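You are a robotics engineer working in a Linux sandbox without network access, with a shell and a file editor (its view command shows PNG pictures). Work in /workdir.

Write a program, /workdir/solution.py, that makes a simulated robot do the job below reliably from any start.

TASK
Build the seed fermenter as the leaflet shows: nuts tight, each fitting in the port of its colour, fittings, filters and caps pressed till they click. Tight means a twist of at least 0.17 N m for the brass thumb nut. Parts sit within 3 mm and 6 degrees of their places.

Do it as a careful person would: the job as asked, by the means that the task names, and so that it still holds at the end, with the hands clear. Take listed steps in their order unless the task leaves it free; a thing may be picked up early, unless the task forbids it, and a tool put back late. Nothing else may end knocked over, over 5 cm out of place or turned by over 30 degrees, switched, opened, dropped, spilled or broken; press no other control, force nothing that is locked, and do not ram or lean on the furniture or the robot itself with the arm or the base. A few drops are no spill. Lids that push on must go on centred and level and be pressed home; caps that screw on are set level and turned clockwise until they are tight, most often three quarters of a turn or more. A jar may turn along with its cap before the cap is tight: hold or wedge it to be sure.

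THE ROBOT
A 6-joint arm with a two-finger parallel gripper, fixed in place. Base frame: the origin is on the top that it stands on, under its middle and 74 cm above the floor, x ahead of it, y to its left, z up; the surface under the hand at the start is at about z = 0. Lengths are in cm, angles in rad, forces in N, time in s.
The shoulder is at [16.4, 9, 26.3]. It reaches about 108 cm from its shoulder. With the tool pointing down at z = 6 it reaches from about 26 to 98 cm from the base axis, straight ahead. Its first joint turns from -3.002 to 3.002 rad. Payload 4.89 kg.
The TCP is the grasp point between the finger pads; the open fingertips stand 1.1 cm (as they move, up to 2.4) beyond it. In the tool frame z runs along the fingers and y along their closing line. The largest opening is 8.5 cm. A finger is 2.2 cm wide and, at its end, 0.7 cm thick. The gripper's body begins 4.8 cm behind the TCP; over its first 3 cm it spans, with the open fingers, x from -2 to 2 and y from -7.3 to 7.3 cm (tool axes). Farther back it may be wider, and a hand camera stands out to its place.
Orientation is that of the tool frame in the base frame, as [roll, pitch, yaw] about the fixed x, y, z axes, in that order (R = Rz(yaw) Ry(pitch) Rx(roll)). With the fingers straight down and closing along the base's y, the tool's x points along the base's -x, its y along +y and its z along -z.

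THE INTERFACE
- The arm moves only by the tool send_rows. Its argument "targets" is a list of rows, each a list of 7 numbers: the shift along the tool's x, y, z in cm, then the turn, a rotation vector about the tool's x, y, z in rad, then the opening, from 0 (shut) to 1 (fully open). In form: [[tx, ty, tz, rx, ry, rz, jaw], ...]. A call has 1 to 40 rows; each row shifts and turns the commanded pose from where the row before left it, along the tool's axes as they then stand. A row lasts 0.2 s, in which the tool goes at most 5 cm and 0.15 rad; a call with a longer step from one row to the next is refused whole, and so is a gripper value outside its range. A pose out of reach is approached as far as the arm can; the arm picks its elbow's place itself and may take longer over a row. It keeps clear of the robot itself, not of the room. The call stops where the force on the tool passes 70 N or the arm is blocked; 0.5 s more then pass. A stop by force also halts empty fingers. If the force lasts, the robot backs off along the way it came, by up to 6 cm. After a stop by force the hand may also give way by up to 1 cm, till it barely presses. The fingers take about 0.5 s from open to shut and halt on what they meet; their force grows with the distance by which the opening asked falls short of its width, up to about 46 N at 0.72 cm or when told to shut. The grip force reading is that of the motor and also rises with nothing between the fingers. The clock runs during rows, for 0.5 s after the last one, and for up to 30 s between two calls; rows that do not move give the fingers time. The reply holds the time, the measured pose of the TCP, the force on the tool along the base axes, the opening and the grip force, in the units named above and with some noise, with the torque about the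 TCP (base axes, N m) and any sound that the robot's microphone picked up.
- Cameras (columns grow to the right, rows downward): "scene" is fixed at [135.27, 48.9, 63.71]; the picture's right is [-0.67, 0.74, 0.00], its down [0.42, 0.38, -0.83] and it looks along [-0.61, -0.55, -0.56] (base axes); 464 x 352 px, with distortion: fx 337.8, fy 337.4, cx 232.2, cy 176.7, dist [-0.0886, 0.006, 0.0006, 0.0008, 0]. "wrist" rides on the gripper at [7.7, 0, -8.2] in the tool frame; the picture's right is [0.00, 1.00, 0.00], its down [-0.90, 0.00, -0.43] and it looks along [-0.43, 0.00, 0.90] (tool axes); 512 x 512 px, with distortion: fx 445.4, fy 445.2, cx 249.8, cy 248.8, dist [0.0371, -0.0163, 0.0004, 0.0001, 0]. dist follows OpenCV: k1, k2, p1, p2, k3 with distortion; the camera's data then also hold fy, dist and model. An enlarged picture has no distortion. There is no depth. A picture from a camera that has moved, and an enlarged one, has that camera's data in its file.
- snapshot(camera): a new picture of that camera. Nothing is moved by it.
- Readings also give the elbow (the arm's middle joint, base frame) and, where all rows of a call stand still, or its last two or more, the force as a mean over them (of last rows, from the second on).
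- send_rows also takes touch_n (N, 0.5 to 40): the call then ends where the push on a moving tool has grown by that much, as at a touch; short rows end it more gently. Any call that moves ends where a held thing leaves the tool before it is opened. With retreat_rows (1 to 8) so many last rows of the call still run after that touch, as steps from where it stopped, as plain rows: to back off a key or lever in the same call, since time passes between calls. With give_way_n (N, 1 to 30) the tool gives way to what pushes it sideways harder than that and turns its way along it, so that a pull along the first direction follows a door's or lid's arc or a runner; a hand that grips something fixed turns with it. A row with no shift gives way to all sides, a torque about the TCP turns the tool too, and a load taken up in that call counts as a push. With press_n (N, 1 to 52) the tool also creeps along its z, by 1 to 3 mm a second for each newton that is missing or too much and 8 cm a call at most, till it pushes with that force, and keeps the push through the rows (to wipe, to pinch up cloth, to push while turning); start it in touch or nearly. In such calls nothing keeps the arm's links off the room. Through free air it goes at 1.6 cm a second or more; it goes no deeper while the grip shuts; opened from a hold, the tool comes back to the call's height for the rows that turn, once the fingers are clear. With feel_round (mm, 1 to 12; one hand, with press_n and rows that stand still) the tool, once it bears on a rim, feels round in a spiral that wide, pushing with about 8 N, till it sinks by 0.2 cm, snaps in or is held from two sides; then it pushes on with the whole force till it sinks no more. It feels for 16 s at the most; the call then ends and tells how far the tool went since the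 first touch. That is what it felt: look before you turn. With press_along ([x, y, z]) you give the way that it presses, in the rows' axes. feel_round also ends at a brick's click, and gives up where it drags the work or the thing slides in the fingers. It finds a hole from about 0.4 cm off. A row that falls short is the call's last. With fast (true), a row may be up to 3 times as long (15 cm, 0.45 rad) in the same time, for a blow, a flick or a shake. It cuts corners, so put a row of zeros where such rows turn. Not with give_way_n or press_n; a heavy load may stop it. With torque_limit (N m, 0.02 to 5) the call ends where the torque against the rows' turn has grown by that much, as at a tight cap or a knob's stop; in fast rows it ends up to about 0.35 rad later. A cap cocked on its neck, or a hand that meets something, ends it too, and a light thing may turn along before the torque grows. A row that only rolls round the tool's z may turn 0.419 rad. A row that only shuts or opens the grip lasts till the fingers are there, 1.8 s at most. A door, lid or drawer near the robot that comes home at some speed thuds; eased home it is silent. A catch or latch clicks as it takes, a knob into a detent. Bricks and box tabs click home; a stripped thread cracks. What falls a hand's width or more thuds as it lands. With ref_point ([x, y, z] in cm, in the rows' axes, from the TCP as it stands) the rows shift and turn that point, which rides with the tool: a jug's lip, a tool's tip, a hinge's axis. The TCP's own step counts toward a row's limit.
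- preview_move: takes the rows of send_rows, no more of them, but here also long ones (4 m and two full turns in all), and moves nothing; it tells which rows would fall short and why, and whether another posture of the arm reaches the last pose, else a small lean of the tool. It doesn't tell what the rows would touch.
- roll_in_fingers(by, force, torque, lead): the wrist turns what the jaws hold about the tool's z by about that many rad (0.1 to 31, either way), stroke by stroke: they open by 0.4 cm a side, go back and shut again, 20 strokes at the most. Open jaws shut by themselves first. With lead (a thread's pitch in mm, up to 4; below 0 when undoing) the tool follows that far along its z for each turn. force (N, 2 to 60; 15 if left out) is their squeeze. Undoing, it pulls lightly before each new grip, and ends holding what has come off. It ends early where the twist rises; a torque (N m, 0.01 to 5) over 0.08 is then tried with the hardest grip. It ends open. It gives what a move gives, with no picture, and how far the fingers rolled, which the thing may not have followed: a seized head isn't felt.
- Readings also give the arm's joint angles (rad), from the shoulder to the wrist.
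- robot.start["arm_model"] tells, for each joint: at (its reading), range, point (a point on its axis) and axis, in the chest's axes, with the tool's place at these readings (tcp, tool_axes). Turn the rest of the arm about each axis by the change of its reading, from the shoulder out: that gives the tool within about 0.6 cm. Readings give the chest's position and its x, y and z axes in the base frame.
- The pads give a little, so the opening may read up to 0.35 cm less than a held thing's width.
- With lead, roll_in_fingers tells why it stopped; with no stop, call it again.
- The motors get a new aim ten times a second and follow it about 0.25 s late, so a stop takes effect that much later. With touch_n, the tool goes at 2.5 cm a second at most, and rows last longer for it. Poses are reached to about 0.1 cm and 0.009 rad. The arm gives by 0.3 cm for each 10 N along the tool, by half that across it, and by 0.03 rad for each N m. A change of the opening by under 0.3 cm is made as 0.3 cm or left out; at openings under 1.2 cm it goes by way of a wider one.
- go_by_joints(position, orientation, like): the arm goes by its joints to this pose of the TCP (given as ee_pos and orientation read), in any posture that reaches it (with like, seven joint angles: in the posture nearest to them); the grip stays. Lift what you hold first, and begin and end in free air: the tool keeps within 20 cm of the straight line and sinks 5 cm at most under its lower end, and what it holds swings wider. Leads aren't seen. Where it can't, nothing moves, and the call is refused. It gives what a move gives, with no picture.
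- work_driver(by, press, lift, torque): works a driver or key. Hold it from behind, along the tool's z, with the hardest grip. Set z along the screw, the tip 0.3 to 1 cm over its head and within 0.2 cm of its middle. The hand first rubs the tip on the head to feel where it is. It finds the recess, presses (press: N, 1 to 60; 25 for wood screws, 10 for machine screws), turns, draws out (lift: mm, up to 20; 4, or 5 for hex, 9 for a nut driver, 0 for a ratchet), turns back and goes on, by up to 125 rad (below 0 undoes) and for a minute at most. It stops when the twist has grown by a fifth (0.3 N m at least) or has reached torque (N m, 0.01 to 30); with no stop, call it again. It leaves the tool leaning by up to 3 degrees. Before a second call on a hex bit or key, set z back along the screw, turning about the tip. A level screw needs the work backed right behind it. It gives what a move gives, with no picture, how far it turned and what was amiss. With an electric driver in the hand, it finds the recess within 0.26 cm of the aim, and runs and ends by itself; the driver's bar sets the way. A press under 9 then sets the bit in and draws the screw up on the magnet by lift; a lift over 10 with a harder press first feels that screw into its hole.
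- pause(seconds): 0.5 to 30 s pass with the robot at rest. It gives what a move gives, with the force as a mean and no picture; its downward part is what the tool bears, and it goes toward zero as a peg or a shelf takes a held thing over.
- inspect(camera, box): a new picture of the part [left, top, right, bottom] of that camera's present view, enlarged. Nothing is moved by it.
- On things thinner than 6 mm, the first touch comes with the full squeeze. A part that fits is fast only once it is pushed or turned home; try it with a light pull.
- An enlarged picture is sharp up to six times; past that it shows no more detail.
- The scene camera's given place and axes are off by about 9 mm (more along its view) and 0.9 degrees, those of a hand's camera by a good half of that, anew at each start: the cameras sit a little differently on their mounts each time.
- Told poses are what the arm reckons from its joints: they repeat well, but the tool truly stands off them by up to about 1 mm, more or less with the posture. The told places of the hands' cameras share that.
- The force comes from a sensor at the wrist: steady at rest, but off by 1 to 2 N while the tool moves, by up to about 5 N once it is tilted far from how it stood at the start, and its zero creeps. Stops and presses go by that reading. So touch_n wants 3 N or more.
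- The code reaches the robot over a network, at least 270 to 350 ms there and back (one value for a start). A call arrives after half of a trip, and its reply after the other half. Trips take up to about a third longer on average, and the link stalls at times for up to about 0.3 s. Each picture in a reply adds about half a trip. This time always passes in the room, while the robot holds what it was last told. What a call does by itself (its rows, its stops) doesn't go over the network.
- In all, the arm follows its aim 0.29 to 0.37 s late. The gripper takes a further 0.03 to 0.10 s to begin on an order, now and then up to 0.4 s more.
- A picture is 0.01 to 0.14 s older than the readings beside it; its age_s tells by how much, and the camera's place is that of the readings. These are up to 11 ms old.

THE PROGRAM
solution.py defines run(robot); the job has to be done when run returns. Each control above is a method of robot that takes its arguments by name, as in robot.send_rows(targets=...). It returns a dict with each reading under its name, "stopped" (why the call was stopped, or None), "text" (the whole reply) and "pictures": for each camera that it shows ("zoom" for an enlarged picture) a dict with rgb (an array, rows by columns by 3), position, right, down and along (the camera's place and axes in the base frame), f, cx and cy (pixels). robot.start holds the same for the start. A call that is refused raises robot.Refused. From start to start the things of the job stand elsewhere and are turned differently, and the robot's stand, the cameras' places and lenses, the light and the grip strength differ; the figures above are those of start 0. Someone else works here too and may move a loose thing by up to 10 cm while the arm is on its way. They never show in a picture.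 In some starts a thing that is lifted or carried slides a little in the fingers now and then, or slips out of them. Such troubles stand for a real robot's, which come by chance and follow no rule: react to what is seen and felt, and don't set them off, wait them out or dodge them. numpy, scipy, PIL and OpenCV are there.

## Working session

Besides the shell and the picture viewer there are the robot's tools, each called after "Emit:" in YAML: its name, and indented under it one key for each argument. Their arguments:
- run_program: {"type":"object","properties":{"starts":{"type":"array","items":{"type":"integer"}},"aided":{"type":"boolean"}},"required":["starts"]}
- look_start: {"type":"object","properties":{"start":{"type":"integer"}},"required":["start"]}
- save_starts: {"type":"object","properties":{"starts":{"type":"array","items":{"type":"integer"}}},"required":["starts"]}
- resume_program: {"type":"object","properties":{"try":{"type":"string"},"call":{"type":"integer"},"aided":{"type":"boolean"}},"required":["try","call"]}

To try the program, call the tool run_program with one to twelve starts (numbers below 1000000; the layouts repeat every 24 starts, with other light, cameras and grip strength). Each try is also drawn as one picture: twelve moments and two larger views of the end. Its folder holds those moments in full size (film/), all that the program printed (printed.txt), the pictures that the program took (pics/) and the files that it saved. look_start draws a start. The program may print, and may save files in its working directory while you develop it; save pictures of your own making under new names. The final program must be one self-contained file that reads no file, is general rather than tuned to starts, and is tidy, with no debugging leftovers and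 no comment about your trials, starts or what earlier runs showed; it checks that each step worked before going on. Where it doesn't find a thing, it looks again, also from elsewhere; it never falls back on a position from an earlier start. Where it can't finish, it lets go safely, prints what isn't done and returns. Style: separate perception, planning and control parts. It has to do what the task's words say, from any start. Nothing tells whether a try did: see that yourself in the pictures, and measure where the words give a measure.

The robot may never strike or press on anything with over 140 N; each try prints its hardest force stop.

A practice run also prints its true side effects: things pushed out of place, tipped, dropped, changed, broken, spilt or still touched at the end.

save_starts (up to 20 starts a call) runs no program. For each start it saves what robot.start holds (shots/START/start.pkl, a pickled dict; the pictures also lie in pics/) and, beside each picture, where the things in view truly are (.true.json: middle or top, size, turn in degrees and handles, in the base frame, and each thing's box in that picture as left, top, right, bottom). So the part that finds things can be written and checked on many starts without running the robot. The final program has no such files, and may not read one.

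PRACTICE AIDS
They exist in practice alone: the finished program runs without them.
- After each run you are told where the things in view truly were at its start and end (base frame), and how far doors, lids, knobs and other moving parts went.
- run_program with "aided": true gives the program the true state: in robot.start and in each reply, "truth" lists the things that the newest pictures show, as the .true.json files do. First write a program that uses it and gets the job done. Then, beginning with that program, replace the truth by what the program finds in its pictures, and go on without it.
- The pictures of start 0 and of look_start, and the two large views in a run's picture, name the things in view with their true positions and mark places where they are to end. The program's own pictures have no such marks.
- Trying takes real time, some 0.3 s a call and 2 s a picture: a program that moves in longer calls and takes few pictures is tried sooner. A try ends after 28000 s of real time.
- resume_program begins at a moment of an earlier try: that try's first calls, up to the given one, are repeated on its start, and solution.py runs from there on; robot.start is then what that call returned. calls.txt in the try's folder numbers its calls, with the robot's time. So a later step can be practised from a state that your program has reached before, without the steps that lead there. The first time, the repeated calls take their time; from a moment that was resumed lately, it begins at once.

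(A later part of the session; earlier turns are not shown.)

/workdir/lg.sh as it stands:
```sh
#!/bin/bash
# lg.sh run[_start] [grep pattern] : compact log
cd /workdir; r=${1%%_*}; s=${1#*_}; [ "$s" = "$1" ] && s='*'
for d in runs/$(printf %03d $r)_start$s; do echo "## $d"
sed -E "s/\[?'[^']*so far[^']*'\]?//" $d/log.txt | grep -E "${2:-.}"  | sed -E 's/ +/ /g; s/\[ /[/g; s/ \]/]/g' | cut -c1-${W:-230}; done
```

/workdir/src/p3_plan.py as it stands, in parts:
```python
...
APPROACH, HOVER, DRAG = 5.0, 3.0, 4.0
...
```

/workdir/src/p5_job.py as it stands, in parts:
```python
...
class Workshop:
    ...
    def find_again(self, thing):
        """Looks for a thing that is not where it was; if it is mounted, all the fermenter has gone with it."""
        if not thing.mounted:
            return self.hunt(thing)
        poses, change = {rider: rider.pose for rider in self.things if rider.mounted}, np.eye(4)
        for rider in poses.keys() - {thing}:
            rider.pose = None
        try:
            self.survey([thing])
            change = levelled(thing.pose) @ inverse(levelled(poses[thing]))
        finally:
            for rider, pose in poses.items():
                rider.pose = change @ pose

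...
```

```bash
cd /workdir; for s in 3 4 11; do W=210 ./lg.sh 28_$s | grep -B7 -A3 "passed its limit" | cut -c1-210 | head -48; echo; done; cat runs/028_start3/printed.txt | tail -5
```

```text
[797|2831] send_rows 1 [-1.47 0.48 0.33] {} -> z 23.96 F [5.1, -2.0, -0.8] T [0.05, 0.12, -0.6] o 1.67 g 48.7 ["out of reach, approached as far as the arm can: row 1 (row 1: the arm would meet the robot's body;
[797|2831] !! TROUBLE the arm does not get there
[797|2831] FAILED temperature sensor the arm does not get there [('yellow temperature sensor', [35.7, -9.9, 19.3], 0)]
[799|2836] send_rows 3 [-10.6 0.43 2.61] {} -> z 24.13 F [4.1, -2.5, -0.8] T [0.04, 0.08, -0.47] o 1.67 g 48.7 ["out of reach, approached as far as the arm can: row 3 (row 3: the arm would meet the robot's body
[800|2837] send_rows 1 [-1.64 0.48 0.35] {} -> z 23.96 F [4.6, -2.9, -0.5] T [0.09, 0.1, -0.51] o 1.67 g 48.7 ["out of reach, approached as far as the arm can: row 1 (row 1: the arm would meet the robot's body;
[801|2839] send_rows 1 [-1.48 0.45 0.31] {} -> z 23.97 F [4.5, -2.9, -0.6] T [0.08, 0.1, -0.5] o 1.67 g 48.6 ["out of reach, approached as far as the arm can: row 1 (row 1: the arm would meet the robot's body; 
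[801|2839] !! TROUBLE the arm does not get there
[802|2840] send_rows 2 [0. 0. 0.] {} -> z 22.19 F [11.33, -12.13, -7.51] T [0.68, 0.6, -0.02] o 3.6 g 0.0 stopped in row 1: the force on the tool passed its limit at 154 N (the 
[802|2840] == CHECKPOINT 22 click_in air sparger real 2840s t 1949.2
[802|2841] grasp air sparger yaw 80 tilt 0 0.3s
[803|2842] send_rows 2 [0. 0. 0.] {} -> z 22.84 F [4.66, -2.08, -0.51] T [-0.02, 0.09, -0.53] o 2.86 g 0.0 

[501|2388] send_rows 1 [0.01 0. 0.25] {} -> z 19.36 F [0.1, 0.6, 11.6] T [0.12, 0.05, 0.02] o 0.0 g 50.4 
[502|2394] send_rows 1 [0.01 0.02 0.25] {} -> z 19.38 F [-1.4, 0.6, 16.2] T [0.17, 0.08, -0.01] o 0.0 g 49.7 
[503|2399] send_rows 1 [0.03 0.02 0.25] {} -> z 19.37 F [-2.1, -0.1, 22.8] T [0.1, 0.13, 0.0] o 0.0 g 50.0 
[504|2405] send_rows 1 [0.04 0.01 0.25] {} -> z 19.35 F [-1.6, 0.3, 26.1] T [0.1, 0.12, 0.02] o 0.0 g 49.7 
[505|2412] send_rows 1 [0.03 0.01 0.25] {} -> z 19.31 F [-2.2, 0.4, 30.5] T [0.13, 0.15, 0.01] o 0.0 g 50.1 
[506|2418] send_rows 1 [0.04 0.01 0.25] {} -> z 19.25 F [-3.5, 0.4, 36.2] T [0.17, 0.2, 0.01] o 0.0 g 49.7 
[507|2424] send_rows 1 [0.06 0.01 0.25] {} -> z 19.23 F [-1.2, 0.2, 38.4] T [0.12, 0.16, 0.03] o 0.0 g 50.5 
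[508|2431] send_rows 1 [0.03 0.01 0.25] {} -> z 18.85 F [0.1, 0.1, 2.4] T [0.03, 0.11, 0.01] o 0.0 g 49.3 stopped in row 1: the force on the tool passed its limit at 70 N (the ['heard: snap', 
[509|2435] send_rows 1 [-0.04 0. -2.] {} -> z 20.84 F [0.0, -0.6, 1.0] T [0.1, -0.02, -0.01] o 0.0 g 44.4 
[510|2436] send_rows 2 [0. 0. 0.] {} -> z 20.83 F [0.33, -0.39, 1.04] T [0.09, 0.0, -0.01] o 2.48 g 0.0 
[511|2438] gauge blanking bung -0.10 lean 0.6 q [0.76 0.76 0.74 0.44 0.4 0.29] [([69.0, 0.7, 14.5], [12.7, 16.4], 0)]

[474|2058] send_rows 1 [0. -0.01 0.25] {} -> z 19.33 F [-0.2, -1.2, 5.2] T [0.19, 0.1, 0.02] o 0.0 g 40.1 
[475|2064] send_rows 1 [-0.01 0. 0.25] {} -> z 19.32 F [-1.2, -0.4, 11.8] T [0.22, 0.16, 0.01] o 0.0 g 40.4 
[476|2070] send_rows 1 [-0.02 0. 0.25] {} -> z 19.29 F [-1.1, -0.9, 16.0] T [0.19, 0.16, 0.01] o 0.0 g 44.8 
[477|2075] send_rows 1 [-0.02 0.01 0.25] {} -> z 19.29 F [-1.9, 0.1, 22.3] T [0.23, 0.18, 0.01] o 0.0 g 45.1 
[478|2081] send_rows 1 [-0.04 0. 0.25] {} -> z 19.26 F [-2.6, 0.4, 26.2] T [0.23, 0.22, 0.02] o 0.0 g 44.6 
[479|2086] send_rows 1 [-0.05 0.01 0.25] {} -> z 19.23 F [-2.3, -0.4, 30.0] T [0.22, 0.16, 0.01] o 0.0 g 45.0 
[480|2092] send_rows 1 [-0.04 0.01 0.25] {} -> z 19.18 F [-1.9, -0.3, 34.7] T [0.26, 0.1, 0.01] o 0.0 g 44.9 
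[481|2099] send_rows 1 [-0.04 0.01 0.25] {} -> z 18.75 F [-0.8, -1.9, 2.0] T [0.23, 0.07, 0.02] o 0.0 g 44.6 stopped in row 1: the force on the tool passed its limit at 70 N (the ['heard: snap', 
[482|2103] send_rows 1 [0. 0. -2.] {} -> z 20.69 F [-0.1, -0.9, -0.5] T [0.12, -0.01, -0.01] o 0.0 g 40.3 
[483|2105] send_rows 2 [0. 0. 0.] {} -> z 20.68 F [-0.19, -0.87, -0.52] T [0.1, -0.04, -0.01] o 2.48 g 0.1 
[484|2106] gauge blanking bung -0.02 lean 0.2 q [0.85 0.84 0.84 0.83 0.55 0.39] [([68.6, -1.6, 14.5], [12.7, 16.4], 0)]
```

```bash
cd /workdir; W=250 ./lg.sh 28_3 | awk -F'[[|]' '$2>=772 && $2<=797' | grep -v "fit " | head -40; grep -m1 "would meet the robot" runs/028_start3/log.txt | sed -E 's/ +/ /g' | cut -c1-900
```

```text
[772|2772] send_rows 4 [0.73 -0.03 2.82] {'touch_n': 12} -> z 4.96 F [0.6, -1.0, -0.2] T [0.12, 0.09, -0.04] o 2.96 g 0.1 
[773|2774] send_rows 6 [0.53 -0.08 2.07] {'touch_n': 6} -> z 2.82 F [1.2, -2.0, -0.8] T [0.25, 0.19, -0.07] o 2.96 g 0.1 
[776|2778] send_rows 6 [-0.63 0. -2.42] {'touch_n': 12} -> z 5.28 F [1.5, -0.6, -1.5] T [0.05, 0.22, -0.06] o 1.67 g 49.0 
[777|2779] in hand temperature sensor q 0.65>0.65 d [-0.03 -0. -0.04 0.15 -0.16 0.59]
[779|2793] send_rows 2 [-5.52 0.05 1.44] {} -> z 24.67 F [4.9, -3.0, -0.4] T [0.13, 0.12, -0.53] o 1.67 g 49.0 ["out of reach, approached as far as the arm can: row 2 (row 2: the arm would meet the robot's body; short by 2.1 cm and 0.0 rad)"]
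[780|2795] send_rows 1 [-2.12 0.01 0.68] {} -> z 24.68 F [5.1, -3.0, -0.7] T [0.08, 0.1, -0.55] o 1.67 g 49.3 ["out of reach, approached as far as the arm can: row 1 (row 1: the arm would meet the robot's body; short by 2.2 cm and 0.0 rad)"]
[781|2796] send_rows 1 [-2.13 0. 0.69] {} -> z 24.68 F [5.0, -3.0, -0.2] T [0.15, 0.12, -0.55] o 1.67 g 48.9 ["out of reach, approached as far as the arm can: row 1 (row 1: the arm would meet the robot's body; short by 2.2 cm and 0.0 rad)"]
[781|2796] !! TROUBLE the arm does not get there
[783|2802] send_rows 3 [-11.19 0.01 3.07] {} -> z 24.20 F [4.5, -2.4, -0.6] T [0.06, 0.09, -0.51] o 1.63 g 49.1 ["out of reach, approached as far as the arm can: row 3 (row 3: the arm would meet the robot's body; short by 1.8 cm and 0.0 rad)"]
[784|2804] send_rows 1 [-1.72 0.49 0.34] {} -> z 24.19 F [5.0, -2.3, -0.5] T [0.08, 0.11, -0.57] o 1.63 g 48.6 ["out of reach, approached as far as the arm can: row 1 (row 1: the arm would meet the robot's body; short by 1.8 cm and 0.0 rad)"]
[785|2805] send_rows 1 [-1.71 0.48 0.34] {} -> z 24.19 F [4.7, -2.2, -0.5] T [0.06, 0.1, -0.53] o 1.63 g 48.8 ["out of reach, approached as far as the arm can: row 1 (row 1: the arm would meet the robot's body; short by 1.8 cm and 0.0 rad)"]
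[785|2805] !! TROUBLE the arm does not get there
[787|2811] send_rows 3 [-10.81 0.53 2.7] {} -> z 24.11 F [5.1, -2.3, -0.6] T [0.07, 0.09, -0.6] o 1.63 g 49.1 ["out of reach, approached as far as the arm can: row 3 (row 3: the arm would meet the robot's body; short by 1.7 cm and 0.0 rad)"]
[788|2812] send_rows 1 [-1.62 0.54 0.34] {} -> z 23.97 F [4.6, -2.4, -1.5] T [-0.05, 0.05, -0.51] o 1.63 g 48.4 ["out of reach, approached as far as the arm can: row 1 (row 1: the arm would meet the robot's body; short by 1.6 cm and 0.0 rad)"]
[789|2814] send_rows 1 [-1.49 0.51 0.3] {} -> z 23.98 F [4.4, -2.7, -1.3] T [-0.02, 0.03, -0.49] o 1.63 g 49.0 ["out of reach, approached as far as the arm can: row 1 (row 1: the arm would meet the robot's body; short by 1.6 cm and 0.0 rad)"]
[789|2814] !! TROUBLE the arm does not get there
[791|2819] send_rows 3 [-10.6 0.46 2.7] {} -> z 24.06 F [4.8, -2.4, -0.7] T [0.05, 0.09, -0.54] o 1.63 g 49.1 ["out of reach, approached as far as the arm can: row 3 (row 3: the arm would meet the robot's body; short by 1.7 cm and 0.0 rad)"]
[792|2821] send_rows 1 [-1.57 0.49 0.35] {} -> z 23.96 F [4.3, -2.6, -0.1] T [0.14, 0.09, -0.46] o 1.67 g 48.7 ["out of reach, approached as far as the arm can: row 1 (row 1: the arm would meet the robot's body; short by 1.6 cm and 0.0 rad)"]
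[793|2822] send_rows 1 [-1.48 0.49 0.28] {} -> z 23.97 F [4.6, -2.4, -0.3] T [0.12, 0.09, -0.51] o 1.67 g 49.4 ["out of reach, approached as far as the arm can: row 1 (row 1: the arm would meet the robot's body; short by 1.6 cm and 0.0 rad)"]
[793|2822] !! TROUBLE the arm does not get there
[795|2828] send_rows 3 [-10.56 0.54 2.66] {} -> z 24.09 F [4.9, -2.6, -1.1] T [0.01, 0.1, -0.56] o 1.67 g 49.5 ["out of reach, approached as far as the arm can: row 3 (row 3: the arm would meet the robot's body; short by 1.7 cm and 0.0 rad)"]
[796|2829] send_rows 1 [-1.6 0.49 0.33] {} -> z 23.96 F [4.9, -2.3, -0.8] T [0.05, 0.1, -0.55] o 1.67 g 48.5 ["out of reach, approached as far as the arm can: row 1 (row 1: the arm would meet the robot's body; short by 1.6 cm and 0.0 rad)"]
[797|2831] send_rows 1 [-1.47 0.48 0.33] {} -> z 23.96 F [5.1, -2.0, -0.8] T [0.05, 0.12, -0.6] o 1.67 g 48.7 ["out of reach, approached as far as the arm can: row 1 (row 1: the arm would meet the robot's body; short by 1.6 cm and 0.0 rad)"]
[797|2831] !! TROUBLE the arm does not get there
[797|2831] FAILED temperature sensor the arm does not get there [('yellow temperature sensor', [35.7, -9.9, 19.3], 0)]
[779|2793] send_rows 2 [-5.52 0.05 1.44] {} -> z 24.67 F [4.9, -3.0, -0.4] T [0.13, 0.12, -0.53] o 1.67 g 49.0 ["out of reach, approached as far as the arm can: row 2 (row 2: the arm would meet the robot's body; short by 2.1 cm and 0.0 rad)"]
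```

```bash
cd /workdir; for s in 1 2 3; do W=150 ./lg.sh 28_$s 'DROPPED|DONE|FAILED|TROUBLE|EXAMINE|UPTURN|DRAG|END' | awk '{k=$0; sub(/^\[[0-9|]*\] */,"",k); if(k!=p) print; p=k}' | sed -E 's/\|[0-9]+\]/]/; s/!! TROUBLE/!!/; s/ is not where it was/ gone/' > /tmp/l$s.txt; wc -l /tmp/l$s.txt; done; cat /tmp/l1.txt | cut -c1-140
```

```text
138 /tmp/l1.txt
90 /tmp/l2.txt
105 /tmp/l3.txt
## runs/028_start1
[63] DROPPED turbine [79.1 0.9 18.1] 7/12
[64] !! the turbine gone
[75] EXAMINE turbine [97.7 12.1 1.3] lean 0 low 0.06 q 0.80 [('steel turbine', [97.7, 11.9, 1.2], 0)]
[95] DONE turbine
[105] DROPPED sleeve [76.9 1.8 17.9] 6/11
[106] !! the sleeve gone
[116] EXAMINE sleeve [79.3 8.1 1.1] lean 0 low 0.06 q 0.91 [('white spacer sleeve', [79.3, 8.0, 1.0], 0)]
[136] DONE sleeve
[146] DROPPED impeller [93.1 1.8 18.6] 5/14
[147] !! the impeller gone
[157] EXAMINE impeller [95.2 6.2 1.3] lean 0 low 0.06 q 0.88 [('teal impeller', [95.0, 6.0, 1.2], 0)]
[177] DONE impeller
[187] DROPPED spindle cap [98.3 1.9 19.1] 6/16
[188] !! the spindle cap gone
[198] EXAMINE spindle cap [100.4 4.6 0.8] lean 90 low 0.02 q 0.86 [('purple spindle cap', [100.4, 4.5, 0.7], 90)]
[198] UPTURN spindle cap None
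[198] DRAG spindle cap (array([100.643, 4.624, 4.05]), array([0.276, 0. , -0.961]), array([-2. , 3.464, 0.])) 1s
[214] EXAMINE spindle cap [100.3 4.9 0.7] lean 90 low 0.01 q 0.87 [('purple spindle cap', [100.3, 4.7, 0.7], 90)]
[214] UPTURN spindle cap None
[214] DRAG spindle cap (array([100.547, 4.856, 4.041]), array([0.276, 0. , -0.961]), array([-2. , 3.464, 0.])) 1s
[230] EXAMINE spindle cap [100.3 5.2 0.7] lean 89 low -0.01 q 0.85 [('purple spindle cap', [100.3, 5.0, 0.7], 90)]
[230] UPTURN spindle cap None
[230] DRAG spindle cap (array([100.66 , 5.164, 4.031]), array([0.276, 0. , -0.961]), array([-2. , 3.464, 0.])) 0s
[246] EXAMINE spindle cap [100.2 5.3 0.7] lean 90 low -0.02 q 0.88 [('purple spindle cap', [100.3, 5.1, 0.7], 90)]
[246] UPTURN spindle cap None
[246] DRAG spindle cap (array([100.61 , 5.272, 4.021]), array([0.276, 0. , -0.961]), array([-2. , 3.464, 0.])) 0s
[262] EXAMINE spindle cap [100.2 5.4 0.8] lean 90 low 0.03 q 0.89 [('purple spindle cap', [100.2, 5.3, 0.7], 90)]
[262] UPTURN spindle cap (-40, 33, '[94. 5. 1.3] lean 17 low 0.41')
[287] EXAMINE spindle cap [94. 4.8 0.8] lean 0 low 0.06 q 0.98 [('purple spindle cap', [94.0, 4.7, 0.7], 0)]
[313] DONE spindle cap
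[323] DROPPED seal ring [109.8 -0.2 17.4] 3/18
[324] !! the seal ring gone
[334] EXAMINE seal ring [109.5 0.6 0.7] lean 0 low 0.06 q 0.94 [('red seal ring', [109.5, 0.5, 0.6], 0)]
[353] DONE seal ring
[373] DONE head plate
[383] DROPPED thumb nut [53.3 -8.3 18.8] 4/11
[384] !! the thumb nut gone
[394] EXAMINE thumb nut [53.3 -8.4 0.9] lean 0 low 0.06 q 0.80 [('brass thumb nut', [52.8, -2.3, 0.9], 0), ('brass thumb nut', [53.3, -8.5, 
[415] DONE thumb nut
[425] DROPPED thumb nut [56.6 -2.9 19.5] 5/13
[426] !! the thumb nut gone
[436] EXAMINE thumb nut [52.8 -2.1 0.9] lean 0 low 0.06 q 0.71 [('brass thumb nut', [52.8, -2.3, 0.9], 0), ('brass thumb nut', [71.5, -14.2,
[455] DONE thumb nut
[465] DROPPED thumb nut [46.8 5.6 15.7] 3/11
[466] !! the thumb nut gone
[476] EXAMINE thumb nut [60.6 -3. 1.2] lean 91 low 0.03 q 0.59 [('brass thumb nut', [76.9, -4.5, 15.4], 0), ('brass thumb nut', [71.5, -14.2
[476] UPTURN thumb nut (-25, -25, '[94. 9.8 1.3] lean 91 low 0.06')
[501] EXAMINE thumb nut [93.8 9.3 1.2] lean 88 low 0.00 q 0.64 [('brass thumb nut', [76.9, -4.5, 15.4], 0), ('brass thumb nut', [71.5, -14.2
[501] UPTURN thumb nut (-20, 59, '[89. 0. 1.] lean 9 low 0.06')
[526] EXAMINE thumb nut [89.1 0. 0.9] lean 0 low 0.06 q 0.78 [('brass thumb nut', [76.9, -4.5, 15.4], 0), ('brass thumb nut', [71.5, -14.2, 
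[548] DONE thumb nut
[559] DROPPED blanking bung [60.2 -16.3 20.3] 4/12
[560] !! the blanking bung gone
[575] EXAMINE blanking bung None q 0.38 [('black blanking bung', [56.8, -19.6, 9.8], 0)]
[583] EXAMINE blanking bung [56.7 -19.4 10.4] lean 0 low 8.01 q 0.77 [('black blanking bung', [56.8, -19.6, 9.8], 0)]
[627] DONE blanking bung
[638] DROPPED acidity probe [66.7 -15. 29.1] 12/16
[639] !! the acidity probe gone
[649] EXAMINE acidity probe [70.1 -18.8 0.9] lean 88 low -0.04 q 0.73 [('red acidity probe', [66.0, -19.0, 0.8], 88)]
[649] UPTURN acidity probe None
[649] DRAG acidity probe None 4s
[649] !! the acidity probe cannot be reached
[659] EXAMINE acidity probe [70.1 -18.8 0.9] lean 88 low -0.12 q 0.76 [('red acidity probe', [66.0, -19.0, 0.8], 88)]
[659] UPTURN acidity probe None
[659] DRAG acidity probe None 4s
[659] !! the acidity probe cannot be reached
[669] EXAMINE acidity probe [70.1 -18.8 0.9] lean 88 low -0.14 q 0.74 [('red acidity probe', [66.0, -19.0, 0.8], 88)]
[669] UPTURN acidity probe None
[669] DRAG acidity probe None 4s
[669] !! the acidity probe cannot be reached
[679] EXAMINE acidity probe [70.1 -18.8 0.9] lean 87 low -0.12 q 0.76 [('red acidity probe', [66.0, -19.0, 0.8], 88)]
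[679] UPTURN acidity probe None
[679] DRAG acidity probe None 4s
[679] !! the acidity probe cannot be reached
[689] EXAMINE acidity probe [70.1 -18.8 0.9] lean 87 low -0.28 q 0.74 [('red acidity probe', [66.0, -19.0, 0.8], 88)]
[689] UPTURN acidity probe None
[689] DRAG acidity probe None 5s
[689] !! the acidity probe cannot be reached
[689] FAILED acidity probe the acidity probe cannot be reached [('red acidity probe', [66.0, -19.0, 0.8], 88)]
[703] DROPPED oxygen probe [62.5 -15.5 27.7] 9/16
[704] !! the oxygen probe gone
[732] !! the oxygen probe is not found
[732] FAILED oxygen probe the oxygen probe is not found [('blue oxygen probe', [65.3, -20.9, 0.8], 88)]
[746] DROPPED temperature sensor [74.7 -7.4 24.9] 14/15
[747] !! the temperature sensor gone
[781] !! the temperature sensor is not found
[781] FAILED temperature sensor the temperature sensor is not found [('yellow temperature sensor', [75.1, -23.1, 1.2], 94)]
[795] DROPPED air sparger [51.2 -18.4 30.6] 9/16
[796] !! the air sparger gone
[806] EXAMINE air sparger [52.8 -26.9 0.8] lean 90 low -0.01 q 0.61 [('green air sparger', [49.9, -30.2, 0.9], 90)]
[806] UPTURN air sparger (15, 15, '[94. 10.5 0.9] lean 90 low 0.06')
[831] EXAMINE air sparger [94. 10.5 0.9] lean 90 low 0.04 q 0.65 [('green air sparger', [94.1, 6.1, 0.8], 90)]
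[831] UPTURN air sparger (-20, 70, '[30.2 -19.3 11.7] lean 0 low 0.91')
[875] DONE air sparger
[886] DROPPED sample pipe [51.1 -18.4 30.5] 3/13
[887] !! the sample pipe gone
[897] EXAMINE sample pipe [47.8 -19.3 11.2] lean 0 low 0.91 q 0.65 [('orange sample pipe', [47.9, -19.5, 7.0], 0)]
[924] DONE sample pipe
[935] DROPPED condenser [61.1 -14.9 24.3] 7/12
[936] !! the condenser gone
[951] EXAMINE condenser None q 0.23 []
[962] EXAMINE condenser None q 0.30 []
[969] EXAMINE condenser None q 0.37 []
[977] EXAMINE condenser None q 0.27 []
[996] !! the condenser is not found
[996] FAILED condenser the condenser is not found []
[1009] DROPPED sample cap [66.2 -1.1 22.6] 8/12
[1010] !! the sample cap gone
[1020] EXAMINE sample cap [60. 1.8 0.9] lean 0 low 0.06 q 0.88 []
[1048] DONE sample cap
[1058] DROPPED inlet filter [67.8 -1.5 18.3] 5/8
[1059] !! the inlet filter gone
[1069] EXAMINE inlet filter [75.2 1.2 1.3] lean 62 low -0.10 q 0.79 []
[1069] UPTURN inlet filter None
[1069] DRAG inlet filter (array([76.056, 2.554, 4.59]), array([-0.449, -0.778, -0.438]), array([-0.695, 3.939, 0.])) 1s
[1085] EXAMINE inlet filter None q 0.22 []
[1092] EXAMINE inlet filter None q 0.34 []
[1099] EXAMINE inlet filter [74.4 1.2 1.3] lean 90 low -0.03 q 0.75 []
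[1099] UPTURN inlet filter None
[1099] DRAG inlet filter (array([74.775, 2.855, 4.507]), array([-0.233, -0.868, -0.438]), array([-0.695, 3.939, 0.])) 1s
[1115] EXAMINE inlet filter [75.5 1.1 1.3] lean 62 low -0.05 q 0.80 []
[1115] UPTURN inlet filter None
[1115] DRAG inlet filter (array([76.354, 2.386, 4.636]), array([-0.449, -0.778, -0.438]), array([-0.695, 3.939, 0.])) 1s
[1131] EXAMINE inlet filter [75.1 1.6 1.3] lean 90 low 0.02 q 0.75 []
[1131] UPTURN inlet filter None
[1131] DRAG inlet filter (array([74.036, 2.147, 4.89]), array([0.644, -0.372, -0.669]), array([-2. , 3.464, 0.])) 1s
[1147] EXAMINE inlet filter [74.3 2.4 1.2] lean 136 low -0.13 q 0.70 []
[1147] UPTURN inlet filter None
[1147] DRAG inlet filter (array([74.544, 2.391, 5.245]), array([0.375, -0.375, -0.848]), array([0.695, 3.939, 0.])) 1s
[1163] EXAMINE inlet filter [74.3 3.5 1.2] lean 136 low -0.12 q 0.84 []
[1163] UPTURN inlet filter (15, 51, '[89. 0. 1.4] lean 100 low 0.06')
[1172] !! there is no clear way
[1179] UPTURN inlet filter (-35, 57, '[94. 10. 1.6] lean 9 low 0.06')
[1182] !! the inlet filter gone
[1192] EXAMINE inlet filter [88.6 1.2 1.3] lean 64 low -0.05 q 0.75 []
[1236] DONE inlet filter
[1236] END real 4430s
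```

```bash
cd /workdir; f(){ W=200 ./lg.sh 28_$1 'DROPPED|DONE|FAILED|TROUBLE|EXAMINE|UPTURN|DRAG|END' | sed -E 's/\|[0-9]+\]/]/; s/!! TROUBLE/!!/; s/ is not where it was/ gone/' | python3 -c "
import sys,re
out=[];cur=[]
for l in sys.stdin:
    l=l.strip()
    if 'DROPPED' in l: cur=[l]; continue
    if ' gone' in l and len(cur)==1: continue
    cur.append(l)
    if 'DONE' in l or 'FAILED' in l or 'END' in l:
        if 'DONE' in l and not any(w in c for c in cur for w in ('!!','DRAG','None')): out.append(cur[0][:40]+' ok%d'%sum('UPTURN' in c for c in cur))
        else:
            seen=set()
            for c in cur:
                k=re.sub(r'[-0-9. ]+','',c)
                if k in seen: continue
                seen.add(k); out.append('   '+re.sub(r'array','',c)[:135])
        cur=[]
print('\n'.join(out))
"; }; f 2; echo; f 3
```

```text
   [69] DROPPED turbine [73. 14. 13.8] 2/10
   [80] EXAMINE turbine None q 0.19 [('steel turbine', [81.2, 16.9, 1.2], 180)]
   [87] EXAMINE turbine [81.1 17. 1.2] lean 0 low 0.03 q 0.86 [('steel turbine', [81.2, 16.9, 1.2], 180)]
   [107] DONE turbine
[117] DROPPED sleeve [92. 2.4 13.8] 2/12 ok1
[187] DROPPED impeller [86.6 1. 19.] 7/1 ok0
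[228] DROPPED spindle cap [101. 15.6 13. ok1
[300] DROPPED seal ring [87. -2. 19.] 13 ok0
[354] DONE head plate ok0
[364] DROPPED thumb nut [61.1 -4.8 13.1] ok0
[404] DROPPED thumb nut [64.2 2. 19.6] 6 ok0
   [446] DROPPED thumb nut [66.3 4.1 18.1] 9/10
   [464] EXAMINE thumb nut [64.7 3.3 2.8] lean 0 low 1.91 q 0.49 [('brass thumb nut', [77.8, 1.0, 15.4], 0), ('brass thumb nut', [64.6, 3.
   [464] UPTURN thumb nut None
   [464] DRAG thumb nut None 5s
   [464] !! the thumb nut cannot be reached
   [484] !! the thumb nut gone
   [525] FAILED thumb nut the thumb nut cannot be reached [('brass thumb nut', [77.8, 1.0, 15.4], 0), ('brass thumb nut', [64.6, 3.2, 3.7]
   [539] DROPPED blanking bung [64.6 -9.7 20.2] 5/12
   [550] EXAMINE blanking bung [69.5 -13.9 0.9] lean 89 low 0.05 q 0.71 [('black blanking bung', [70.2, -13.6, 0.9], 90)]
   [550] UPTURN blanking bung (0, 0, '[89. -5. 0.9] lean 89 low 0.03')
   [585] !! the blanking bung gone
   [596] EXAMINE blanking bung None q 0.37 [('black blanking bung', [55.1, -34.7, 0.9], 90)]
   [616] !! there is no clear way
   [619] FAILED blanking bung there is no clear way [('black blanking bung', [55.0, -34.7, 12.4], 90)]
   [632] DROPPED acidity probe [51.7 -20.8 28.7] 6/15
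   [644] !! the arm does not get there
   [668] FAILED acidity probe the arm does not get there [('red acidity probe', [37.3, -36.3, 0.8], 88)]
   [675] !! the arm does not get there
   [705] FAILED oxygen probe the arm does not get there [('blue oxygen probe', [56.0, -17.7, 7.1], 0)]
   [712] !! the arm does not get there
   [742] FAILED temperature sensor the arm does not get there [('yellow temperature sensor', [43.6, -22.3, 7.0], 0)]
   [749] !! the arm does not get there
   [779] FAILED air sparger the arm does not get there [('green air sparger', [35.3, -25.3, 7.5], 0)]
   [786] !! the arm does not get there
   [816] FAILED sample pipe the arm does not get there [('orange sample pipe', [51.8, -19.3, 7.0], 0)]
   [823] !! the arm does not get there
   [853] FAILED condenser the arm does not get there []
   [856] END real 2370s

[93] DROPPED turbine [80. 7.8 11.6] 2/8 ok0
[135] DROPPED sleeve [89. 7.5 18.2] 5/12 ok0
[182] DROPPED impeller [87. 15.5 17.6] 3 ok0
   [223] DROPPED spindle cap [97.1 13.1 17.6] 3/14
   [253] !! the spindle cap is not found
   [253] FAILED spindle cap the spindle cap is not found [('purple spindle cap', [92.0, 59.3, -73.3], 90)]
[266] DROPPED seal ring [109.6 1.1 17.7] ok0
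[308] DROPPED head plate [88. -4.1 18.9] ok0
   [349] DROPPED thumb nut [66.9 -4.8 19.1] 6/10
   [360] EXAMINE thumb nut [52.9 1.3 0.8] lean 176 low -0.12 q 0.67 [('brass thumb nut', [52.9, 1.5, 0.9], 180), ('brass thumb nut', [51.2
   [360] UPTURN thumb nut (60, -18, '[89. 4.8 1.4] lean 100 low 0.03')
   [365] !! the thumb nut gone
   [444] DONE thumb nut
[454] DROPPED thumb nut [79.7 -2.2 18.1] ok0
[503] DROPPED thumb nut [60.7 0.3 20.2]  ok1
[569] DROPPED blanking bung [56.4 -5.9 2 ok0
   [625] DROPPED acidity probe [74.5 -6.9 25.1] 17/18
   [643] EXAMINE acidity probe None q 0.19 [('red acidity probe', [74.6, -6.6, 14.8], 88)]
   [668] !! the acidity probe is not found
   [668] FAILED acidity probe the acidity probe is not found [('red acidity probe', [74.6, -6.6, 14.8], 88)]
[682] DROPPED oxygen probe [55.8 -7.9 28 ok0
   [732] DROPPED temperature sensor [62.6 -11. 33.2] 10/16
   [743] EXAMINE temperature sensor [61.4 -12.1 0.8] lean 89 low -0.05 q 0.55 [('yellow temperature sensor', [57.5, -12.8, 0.9], 90)]
   [743] UPTURN temperature sensor (0, 0, '[89.2 5.4 0.9] lean 89 low 0.03')
   [781] !! the arm does not get there
   [797] FAILED temperature sensor the arm does not get there [('yellow temperature sensor', [35.7, -9.9, 19.3], 0)]
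[813] DROPPED air sparger [63.8 -8.3 31. ok2
[910] DROPPED sample pipe [72.4 -3.2 31. ok1
[984] DROPPED condenser [42.9 -9.7 24.1] ok0
[1033] DROPPED sample cap [75.6 -1.3 21. ok0
[1089] DROPPED inlet filter [67.3 3.7 24 ok1
   [1163] DROPPED exhaust filter [63.7 4.3 26.3] 10/14
   [1174] EXAMINE exhaust filter [57.6 -12.5 1.5] lean 48 low -0.09 q 0.86 []
   [1174] UPTURN exhaust filter (45, 45, '[44. 10. 1.6] lean 48 low 0.03')
   [1203] !! the arm does not get there
   [1227] FAILED exhaust filter the arm does not get there []
   [1230] END real 4133s
```

```bash
cd /workdir; cat > lgd.sh <<'E'
#!/bin/bash
cd /workdir
W=200 ./lg.sh $1 'DROPPED|DONE|FAILED|TROUBLE|EXAMINE|UPTURN|DRAG|END' | sed -E 's/\|[0-9]+\]/]/; s/!! TROUBLE/!!/; s/ is not where it was/ gone/' | python3 -c "
import sys,re
out=[];cur=[];ok=[]
for l in sys.stdin:
    l=l.strip()
    if l.startswith('##'): out.append(l); continue
    if 'DROPPED' in l: cur=[l]; continue
    if ' gone' in l and len(cur)==1: continue
    cur.append(l)
    if 'DONE' in l or 'FAILED' in l or 'END' in l:
        if 'DONE' in l and not any(w in c for c in cur for w in ('!!','DRAG','None')): ok.append(l.split()[-1]+str(sum('UPTURN' in c for c in cur)))
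        else:
            seen=set()
            for c in cur:
                k=re.sub(r'[-0-9. ]+','',c)
                if k in seen or (len(seen)>7 and 'DONE' not in c and 'FAILED' not in c): continue
                seen.add(k); out.append(re.sub(r'array','',c)[:125])
        if 'END' in l: out.append('ok: '+' '.join(ok)); ok=[]
        cur=[]
print('\n'.join(out))
"
E
chmod +x lgd.sh; for s in 5 7 9; do ./lgd.sh 28_$s; done
```

```text
## runs/028_start5
[276] DROPPED seal ring [70. -5.1 14.8] 16/17
[312] !! the seal ring is not found
[312] FAILED seal ring the seal ring is not found [('red seal ring', [76.6, -3.6, 8.4], 76)]
[341] !! the head plate does not sit down
[450] FAILED head plate the head plate does not sit down [('beige head plate', [70.0, -6.3, 14.7], 6)]
[507] DROPPED thumb nut [77.3 -4.2 18.9] 10/12
[525] EXAMINE thumb nut [73.5 -5.7 14.4] lean 174 low 13.42 q 0.67 [('brass thumb nut', [-27.9, 81.9, -73.1], 180), ('brass t
[525] UPTURN thumb nut None
[525] DRAG thumb nut (([72.989, -6.223, 17.776]), ([-0.098, -0.098, -0.99]), ([3.759, -1.368, 0.])) 1s
[621] !! the thumb nut does not stay upright
[1013] FAILED thumb nut the thumb nut does not stay upright [('brass thumb nut', [-27.9, 81.9, -73.1], 180), ('brass thumb nu
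[1026] DROPPED thumb nut [58.9 12.6 19.1] 5/11
[1038] EXAMINE thumb nut None q 0.29 [('brass thumb nut', [-27.9, 81.9, -73.1], 180), ('brass thumb nut', [69.3, -11.8, 15.4]
[1062] EXAMINE thumb nut [69.2 -11.7 15.5] lean 0 low 14.66 q 0.71 [('brass thumb nut', [-27.9, 81.9, -73.1], 180), ('brass t
[1071] !! the thumb nut does not come up
[1146] !! the thumb nut is not found
[1146] FAILED thumb nut the thumb nut is not found [('brass thumb nut', [-27.9, 81.9, -73.1], 180), ('brass thumb nut', [69.2
[1149] END real 3977s
ok: turbine0 sleeve0 impeller0 cap2 nut0
## runs/028_start7
[63] DROPPED turbine [76.5 4. 17.9] 5/9
[79] EXAMINE turbine None q 0.33 [('steel turbine', [136.5, 20.6, -72.8], 0)]
[171] !! the turbine is not found
[171] FAILED turbine the turbine is not found [('steel turbine', [136.5, 20.6, -72.8], 0)]
[226] DROPPED head plate [73.7 -1.3 18.6] 9/11
[257] !! the head plate is not found
[257] FAILED head plate the head plate is not found [('beige head plate', [79.5, -2.0, 5.6], 68)]
[270] DROPPED thumb nut [68.8 -7.4 18.] 6/7
[288] EXAMINE thumb nut [59.9 -16.5 0.7] lean 177 low -0.18 q 0.61 [('brass thumb nut', [59.9, -16.3, 0.9], 180), ('brass thu
[288] UPTURN thumb nut None
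[288] DRAG thumb nut (([59.866, -16.454, 4.204]), ([0.105, -0.393, -0.914]), ([0.695, 3.939, 0.])) 1s
[304] UPTURN thumb nut (-45, 38, '[94. -4.8 1.5] lean 100 low 0.17')
[329] EXAMINE thumb nut [93.9 -3.6 1.] lean 49 low -0.04 q 0.67 [('brass thumb nut', [93.9, -3.5, 1.0], 51), ('brass thumb nu
[348] DONE thumb nut
[428] END real 2571s
ok: ring0 nut0 nut0
## runs/028_start9
[110] DROPPED sleeve [79.9 8. 17.9] 5/10
[134] EXAMINE sleeve None q 0.32 [('white spacer sleeve', [84.0, 14.7, 1.0], 0)]
[145] EXAMINE sleeve [70.3 6.6 2.4] lean 95 low 1.57 q 0.44 [('white spacer sleeve', [84.0, 14.7, 1.0], 0)]
[145] UPTURN sleeve None
[145] DRAG sleeve None 8s
[145] !! the sleeve cannot be reached
[309] !! the sleeve is not found
[309] FAILED sleeve the sleeve is not found [('white spacer sleeve', [84.0, 14.7, 1.0], 0)]
[322] DROPPED seal ring [70.6 -0.1 17.3] 17/19
[357] !! the seal ring is not found
[357] FAILED seal ring the seal ring is not found [('red seal ring', [84.2, -3.3, 1.5], 171)]
[434] DROPPED thumb nut [63.2 1.4 19.6] 6/12
[445] EXAMINE thumb nut [65. 10.4 1.2] lean 88 low -0.02 q 0.75 [('brass thumb nut', [68.4, 14.4, 0.9], 0), ('brass thumb nut
[445] UPTURN thumb nut (-25, -25, '[88.9 -5.2 1.2] lean 88 low -0.02')
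[471] EXAMINE thumb nut [74.2 0.3 13.7] lean 180 low 12.80 q 0.68 [('brass thumb nut', [71.4, -6.6, 15.4], 0), ('brass thumb 
[471] UPTURN thumb nut None
[471] DRAG thumb nut (([74.135, 0.626, 17.116]), ([-0.071, 0.266, -0.961]), ([3.759, -1.368, 0.])) 2s
[504] EXAMINE thumb nut None q 0.22 [('brass thumb nut', [71.4, -6.6, 15.4], 0), ('brass thumb nut', [51.2, 1.4, 0.9], 0), ('
[610] !! the thumb nut does not stay upright
[1301] FAILED thumb nut the thumb nut does not stay upright [('brass thumb nut', [71.4, -6.6, 15.4], 0), ('brass thumb nut', 
[1357] DROPPED blanking bung [68.8 2.7 18.1] 12/13
[1384] EXAMINE blanking bung None q 0.34 [('black blanking bung', [54.1, -15.7, 9.8], 0)]
[1404] EXAMINE blanking bung [41.4 -11.1 7.9] lean 55 low 6.08 q 0.53 [('black blanking bung', [54.1, -15.7, 9.8], 0)]
[1404] UPTURN blanking bung None
[1404] DRAG blanking bung None 4s
[1404] !! the blanking bung cannot be reached
[1445] !! the blanking bung gone
[1525] DRAG blanking bung (([54.728, -15.852, 12.037]), ([0.138, 0.239, -0.961]), ([0.695, 3.939, 0.])) 1s
[1566] FAILED blanking bung the blanking bung cannot be reached [('black blanking bung', [54.1, -15.7, 9.8], 0)]
[1712] DROPPED temperature sensor [46.8 -10.7 31.6] 5/15
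[1742] !! the temperature sensor is not found
[1742] FAILED temperature sensor the temperature sensor is not found [('yellow temperature sensor', [37.4, -10.1, 7.0], 0)]
[1849] DROPPED condenser [64.7 -4.9 23.9] 9/13
[1860] EXAMINE condenser [65.4 -8.2 1.1] lean 90 low 0.02 q 0.73 []
[1860] UPTURN condenser None
[1860] DRAG condenser (([65.34 , -8.807, 4.641]), ([-0.321, 0.557, -0.766]), ([-3.759, -1.368, 0.])) 1s
[1876] UPTURN condenser (-30, -30, '[89. 5.4 1.1] lean 90 low -0.02')
[1952] DONE condenser
[1962] DROPPED sample cap [72.2 3. 20.8] 11/12
[1980] EXAMINE sample cap [69.7 13.1 0.6] lean 90 low -0.06 q 0.86 []
[1980] UPTURN sample cap (-15, 57, '[89. 5. 1.2] lean 17 low 0.22')
[1989] !! there is no clear way
[2022] DONE sample cap
[2032] DROPPED inlet filter [50.3 6.9 24.2] 5/12
[2044] EXAMINE inlet filter [51. 4.6 1.3] lean 61 low -0.10 q 0.72 []
[2049] !! the inlet filter gone
[2216] FAILED inlet filter the inlet filter gone []
[2266] END real 7847s
ok: turbine0 plate0 nut0 nut0 probe1 probe0 sparger0 pipe1 filter0
```

```bash
cd /workdir; W=190 ./lg.sh 28_9 | awk -F'[[|]' '$2>=104 && $2<=146' | head -40; ls -la runs/028_start9/*.pkl | grep -v ck; tail -3 runs/028_start9/log.txt | cut -c1-900
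```

```text
[104|482] send_rows 4 [-0.01 0.03 3.6] {'touch_n': 12} -> z 5.10 F [-0.2, 0.2, 0.3] T [-0.05, -0.05, 0.02] o 2.68 g 0.1 
[105|482] send_rows 4 [0.01 0. 1.5] {'touch_n': 6} -> z 3.52 F [-0.2, -0.1, 0.3] T [0.02, -0.03, 0.02] o 2.68 g 0.1 
[106|483] fit sleeve [106] q 0.94 d [-0.033 -0.006 -0.003 0. 0. 0.] at [84.166 14.674 0.004 0. 0. 0.]
[106|483] fit sleeve [103, 106] q 0.79 d [0.033 0.025 0.045 0. 0. 0.] at [84.199 14.699 0.049 0. 0. 0.]
[108|486] send_rows 5 [0. 0.02 -2.5] {'touch_n': 12} -> z 6.08 F [-0.4, 0.5, -0.9] T [-0.08, -0.07, -0.01] o 1.48 g 36.9 
[109|487] in hand sleeve q 0.79>0.79 d [0. 0.01 0.02 0.02 0.22 -0.]
[110|490] send_rows 6 [-7.9 -1.59 -15.32] {} -> z 21.41 F [-0.3, 0.7, 0.1] T [-0.09, -0.06, 0.01] o 5.07 g 0.0 ['heard: thud']
[110|490] DROPPED sleeve [79.9 8. 17.9] 5/10
[111|491] !! TROUBLE the sleeve is not where it was
[117|501] attitudes 117 [62.5 19.2 0.7] [61.6 18.9 0.8] lean 89 low 0.05 ev -8 3s
[118|507] attitudes 118 [60.8 19.2 0.7] [61.3 18.9 0.6] lean 89 low -0.21 ev -8 4s
[121|516] attitudes 121 [69.9 -4.1 4.4] [69.8 -3.8 4.3] lean 62 low 3.17 ev 0 4s
[122|524] attitudes 122 [73.8 6.7 4.1] [72.9 7.1 4.1] lean 92 low 3.37 ev -0 7s
[125|532] attitudes 125 [63.1 19. 0.7] [63. 18.5 0.5] lean 64 low -0.62 ev 2 3s
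[126|537] attitudes 126 [70.1 6.8 3.9] [69.3 6.4 3.6] lean 90 low 2.91 ev 3 4s
[129|547] attitudes 129 [59.9 19. 0.7] [59.4 18.5 0.5] lean 63 low -0.66 ev -2 4s
[130|556] attitudes 130 [69.4 -7. 4.] [69.7 -6.1 4.] lean 90 low 3.25 ev 9 7s
[132|565] attitudes 132 [69.5 -6. 5.4] [70.4 -6.2 5.2] lean 52 low 3.97 ev 14 6s
[134|578] attitudes 134 [70.2 -6.5 5.7] [70.3 -6.7 5.8] lean 53 low 4.65 ev 13 6s
[134|579] EXAMINE sleeve None q 0.32 [('white spacer sleeve', [84.0, 14.7, 1.0], 0)]
[137|590] attitudes 137 [78. 1.6 3.9] [77.3 2.1 3.9] lean 90 low 3.19 ev -1 5s
[140|603] attitudes 140 [70. 6.9 3.9] [69.9 6.6 3.9] lean 86 low 3.13 ev 13 7s
[141|612] attitudes 141 [77.6 0.9 3.9] [77.7 0.6 4.] lean 92 low 3.19 ev 5 7s
[143|624] attitudes 143 [70. 6.6 2.9] [69.8 6.4 3.1] lean 96 low 2.26 ev 12 6s
[145|634] attitudes 145 [70.4 6.6 2.4] [69.5 6.6 2.4] lean 56 low 1.24 ev 8 4s
[145|635] EXAMINE sleeve [70.3 6.6 2.4] lean 95 low 1.57 q 0.44 [('white spacer sleeve', [84.0, 14.7, 1.0], 0)]
[145|636] UPTURN sleeve None
[145|644] DRAG sleeve None 8s
[145|644] !! TROUBLE the sleeve cannot be reached
-rw-r--r-- 1 agent agent   3012455 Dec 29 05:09 runs/028_start9/fits.pkl
-rw-r--r-- 1 agent agent 752630676 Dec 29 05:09 runs/028_start9/views.pkl
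[2266|7847] DONE exhaust filter
[2266|7847] TRUTH [('fermenter vessel', [70.6, 0.0, 7.5]), ('steel turbine', [70.6, -0.1, 5.2]), ('white spacer sleeve', [99.1, 12.6, 0.7]), ('teal impeller', [105.7, 11.8, 1.5]), ('red seal ring', [84.5, -2.2, 0.6]), ('beige head plate', [70.7, -1.0, 14.4]), ('purple spindle cap', [106.3, 9.3, 0.7]), ('brass thumb nut', [71.4, -6.6, 15.4]), ('brass thumb nut', [51.2, 1.4, 0.9]), ('brass thumb nut', [89.1, -5.6, 1.7]), ('red acidity probe', [33.2, -8.7, 7.1]), ('blue oxygen probe', [49.9, -14.3, 7.1]), ('yellow temperature sensor', [37.4, -10.1, 7.0]), ('green air sparger', [29.1, -7.3, 7.5]), ('orange sample pipe', [45.7, -12.9, 7.0]), ('black blanking bung', [54.1, -15.7, 9.8])]
[2266|7847] END real 7847s
```

View /workdir/runs/028_start9/film.png

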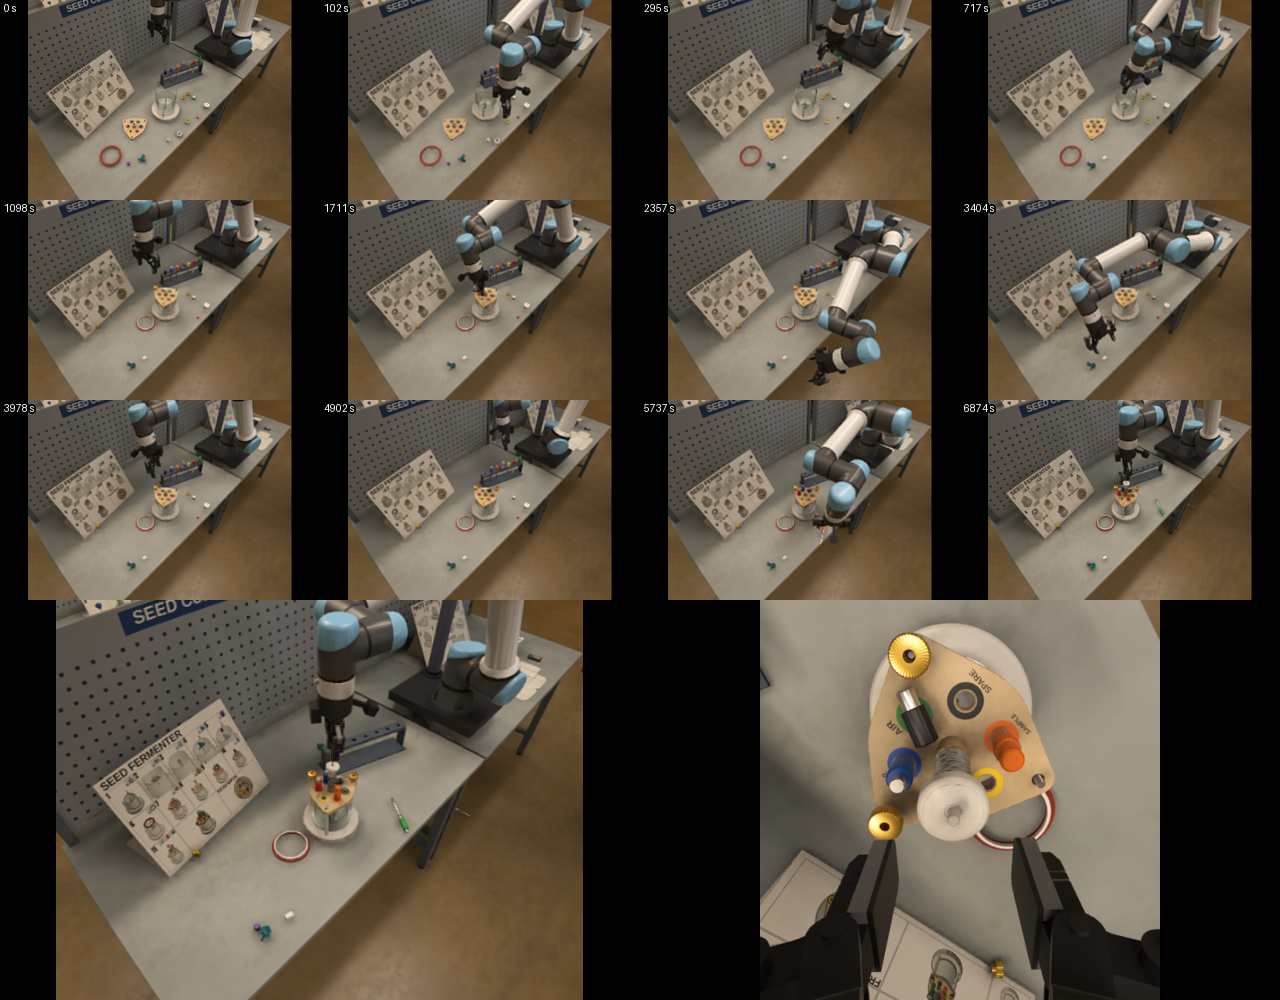

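```bash
cd /workdir; for d in runs/02[1-8]_*; do [ -f $d/log.txt ] || continue; awk -v d=${d#runs/} '/CHECKPOINT/{ck=$4" "$5" "$6" "$7} /held thing left/{ s=$0; gsub(/ +/," ",s); match(s,/send_rows [0-9]+ \[[^]]*\]/); a=substr(s,RSTART,RLENGTH); match(s,/-> z [0-9.]+/); b=substr(s,RSTART,RLENGTH); match(s,/in row [0-9]+/); print d, $1, ck, a, b, substr(s,RSTART,RLENGTH)}' $d/log.txt; done | cut -c1-150
```

```text
023_start0 [549|1416] 16 click_in oxygen probe send_rows 10 [-15.27 16.24 -6.26] -> z 32.34 in row 8
023_start2 [327|672] 7 screw_on thumb nut send_rows 16 [0. 0. 0.1] -> z 16.75 in row 12
023_start4 [266|371] 6 screw_on thumb nut send_rows 11 [ -9.58 -21.49 -15.62] -> z 6.49 in row 1
024_start1 [150|189]  send_rows 40 [ 10.97 -3.61 -19.31] -> z 25.52 in row 13
024_start4 [172|229] 5 lay_on head plate send_rows 10 [ 19.97 2.63 -15.61] -> z 22.60 in row 7
026_start3 [171|497] 3 drop temperature sensor send_rows 3 [-0.62 -0.01 -2.42] -> z 5.48 in row 3
026_start3 [207|595] 3 drop temperature sensor send_rows 3 [-0.65 0. -2.41] -> z 5.41 in row 3
026_start5 [690|1529] 3 drop sample cap send_rows 3 [-0.2 0. -2.49] -> z 5.37 in row 3
027_start0 [64|91] 0 thread_on turbine real send_rows 3 [ 0.01 0. -2.5 ] -> z 6.89 in row 3
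027_start11 [61|95] 0 thread_on turbine real send_rows 11 [ -6.29 -21.64 -12. ] -> z 18.73 in row 11
027_start4 [320|907] 7 set_nut thumb nut send_rows 16 [ -1.62 -15.56 16.28] -> z 5.94 in row 16
027_start8 [174|308] 5 lay_on head plate send_rows 3 [ 0. 0.02 -2.5 ] -> z 6.70 in row 3
027_start8 [451|1877] 16 tighten thumb nut send_rows 4 [-0.25 0.02 -2.99] -> z 24.16 in row 4
027_start8 [481|1991] 16 tighten thumb nut send_rows 4 [-0.38 0.01 -2.98] -> z 24.25 in row 4
027_start8 [519|2090] 16 tighten thumb nut send_rows 1 [ 0.15 0.3 -1.98] -> z 21.67 in row 1
028_start0 [118|240] 3 click_in spindle cap send_rows 6 [ 0. -0.02 -2.5 ] -> z 5.28 in row 6
028_start11 [164|359] 5 lay_on head plate send_rows 6 [ 0. 0.01 -2.5 ] -> z 6.59 in row 6
028_start2 [585|1952] 18 click_in blanking bung send_rows 40 [ 3.32 6.04 -9.03] -> z 20.58 in row 28
028_start2 [620|2091] 18 click_in blanking bung send_rows 3 [-0.76 0.02 -2.9 ] -> z 17.36 in row 3
028_start4 [168|333] 5 lay_on head plate send_rows 10 [ 19.95 2.59 -15.73] -> z 21.73 in row 5
028_start4 [208|524] 6 set_nut thumb nut send_rows 12 [-22.77 -7.34 -15.61] -> z 22.43 in row 7
028_start5 [353|1148] 5 lay_on head plate send_rows 6 [-0.04 0.03 -2.5 ] -> z 19.59 in row 6
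```

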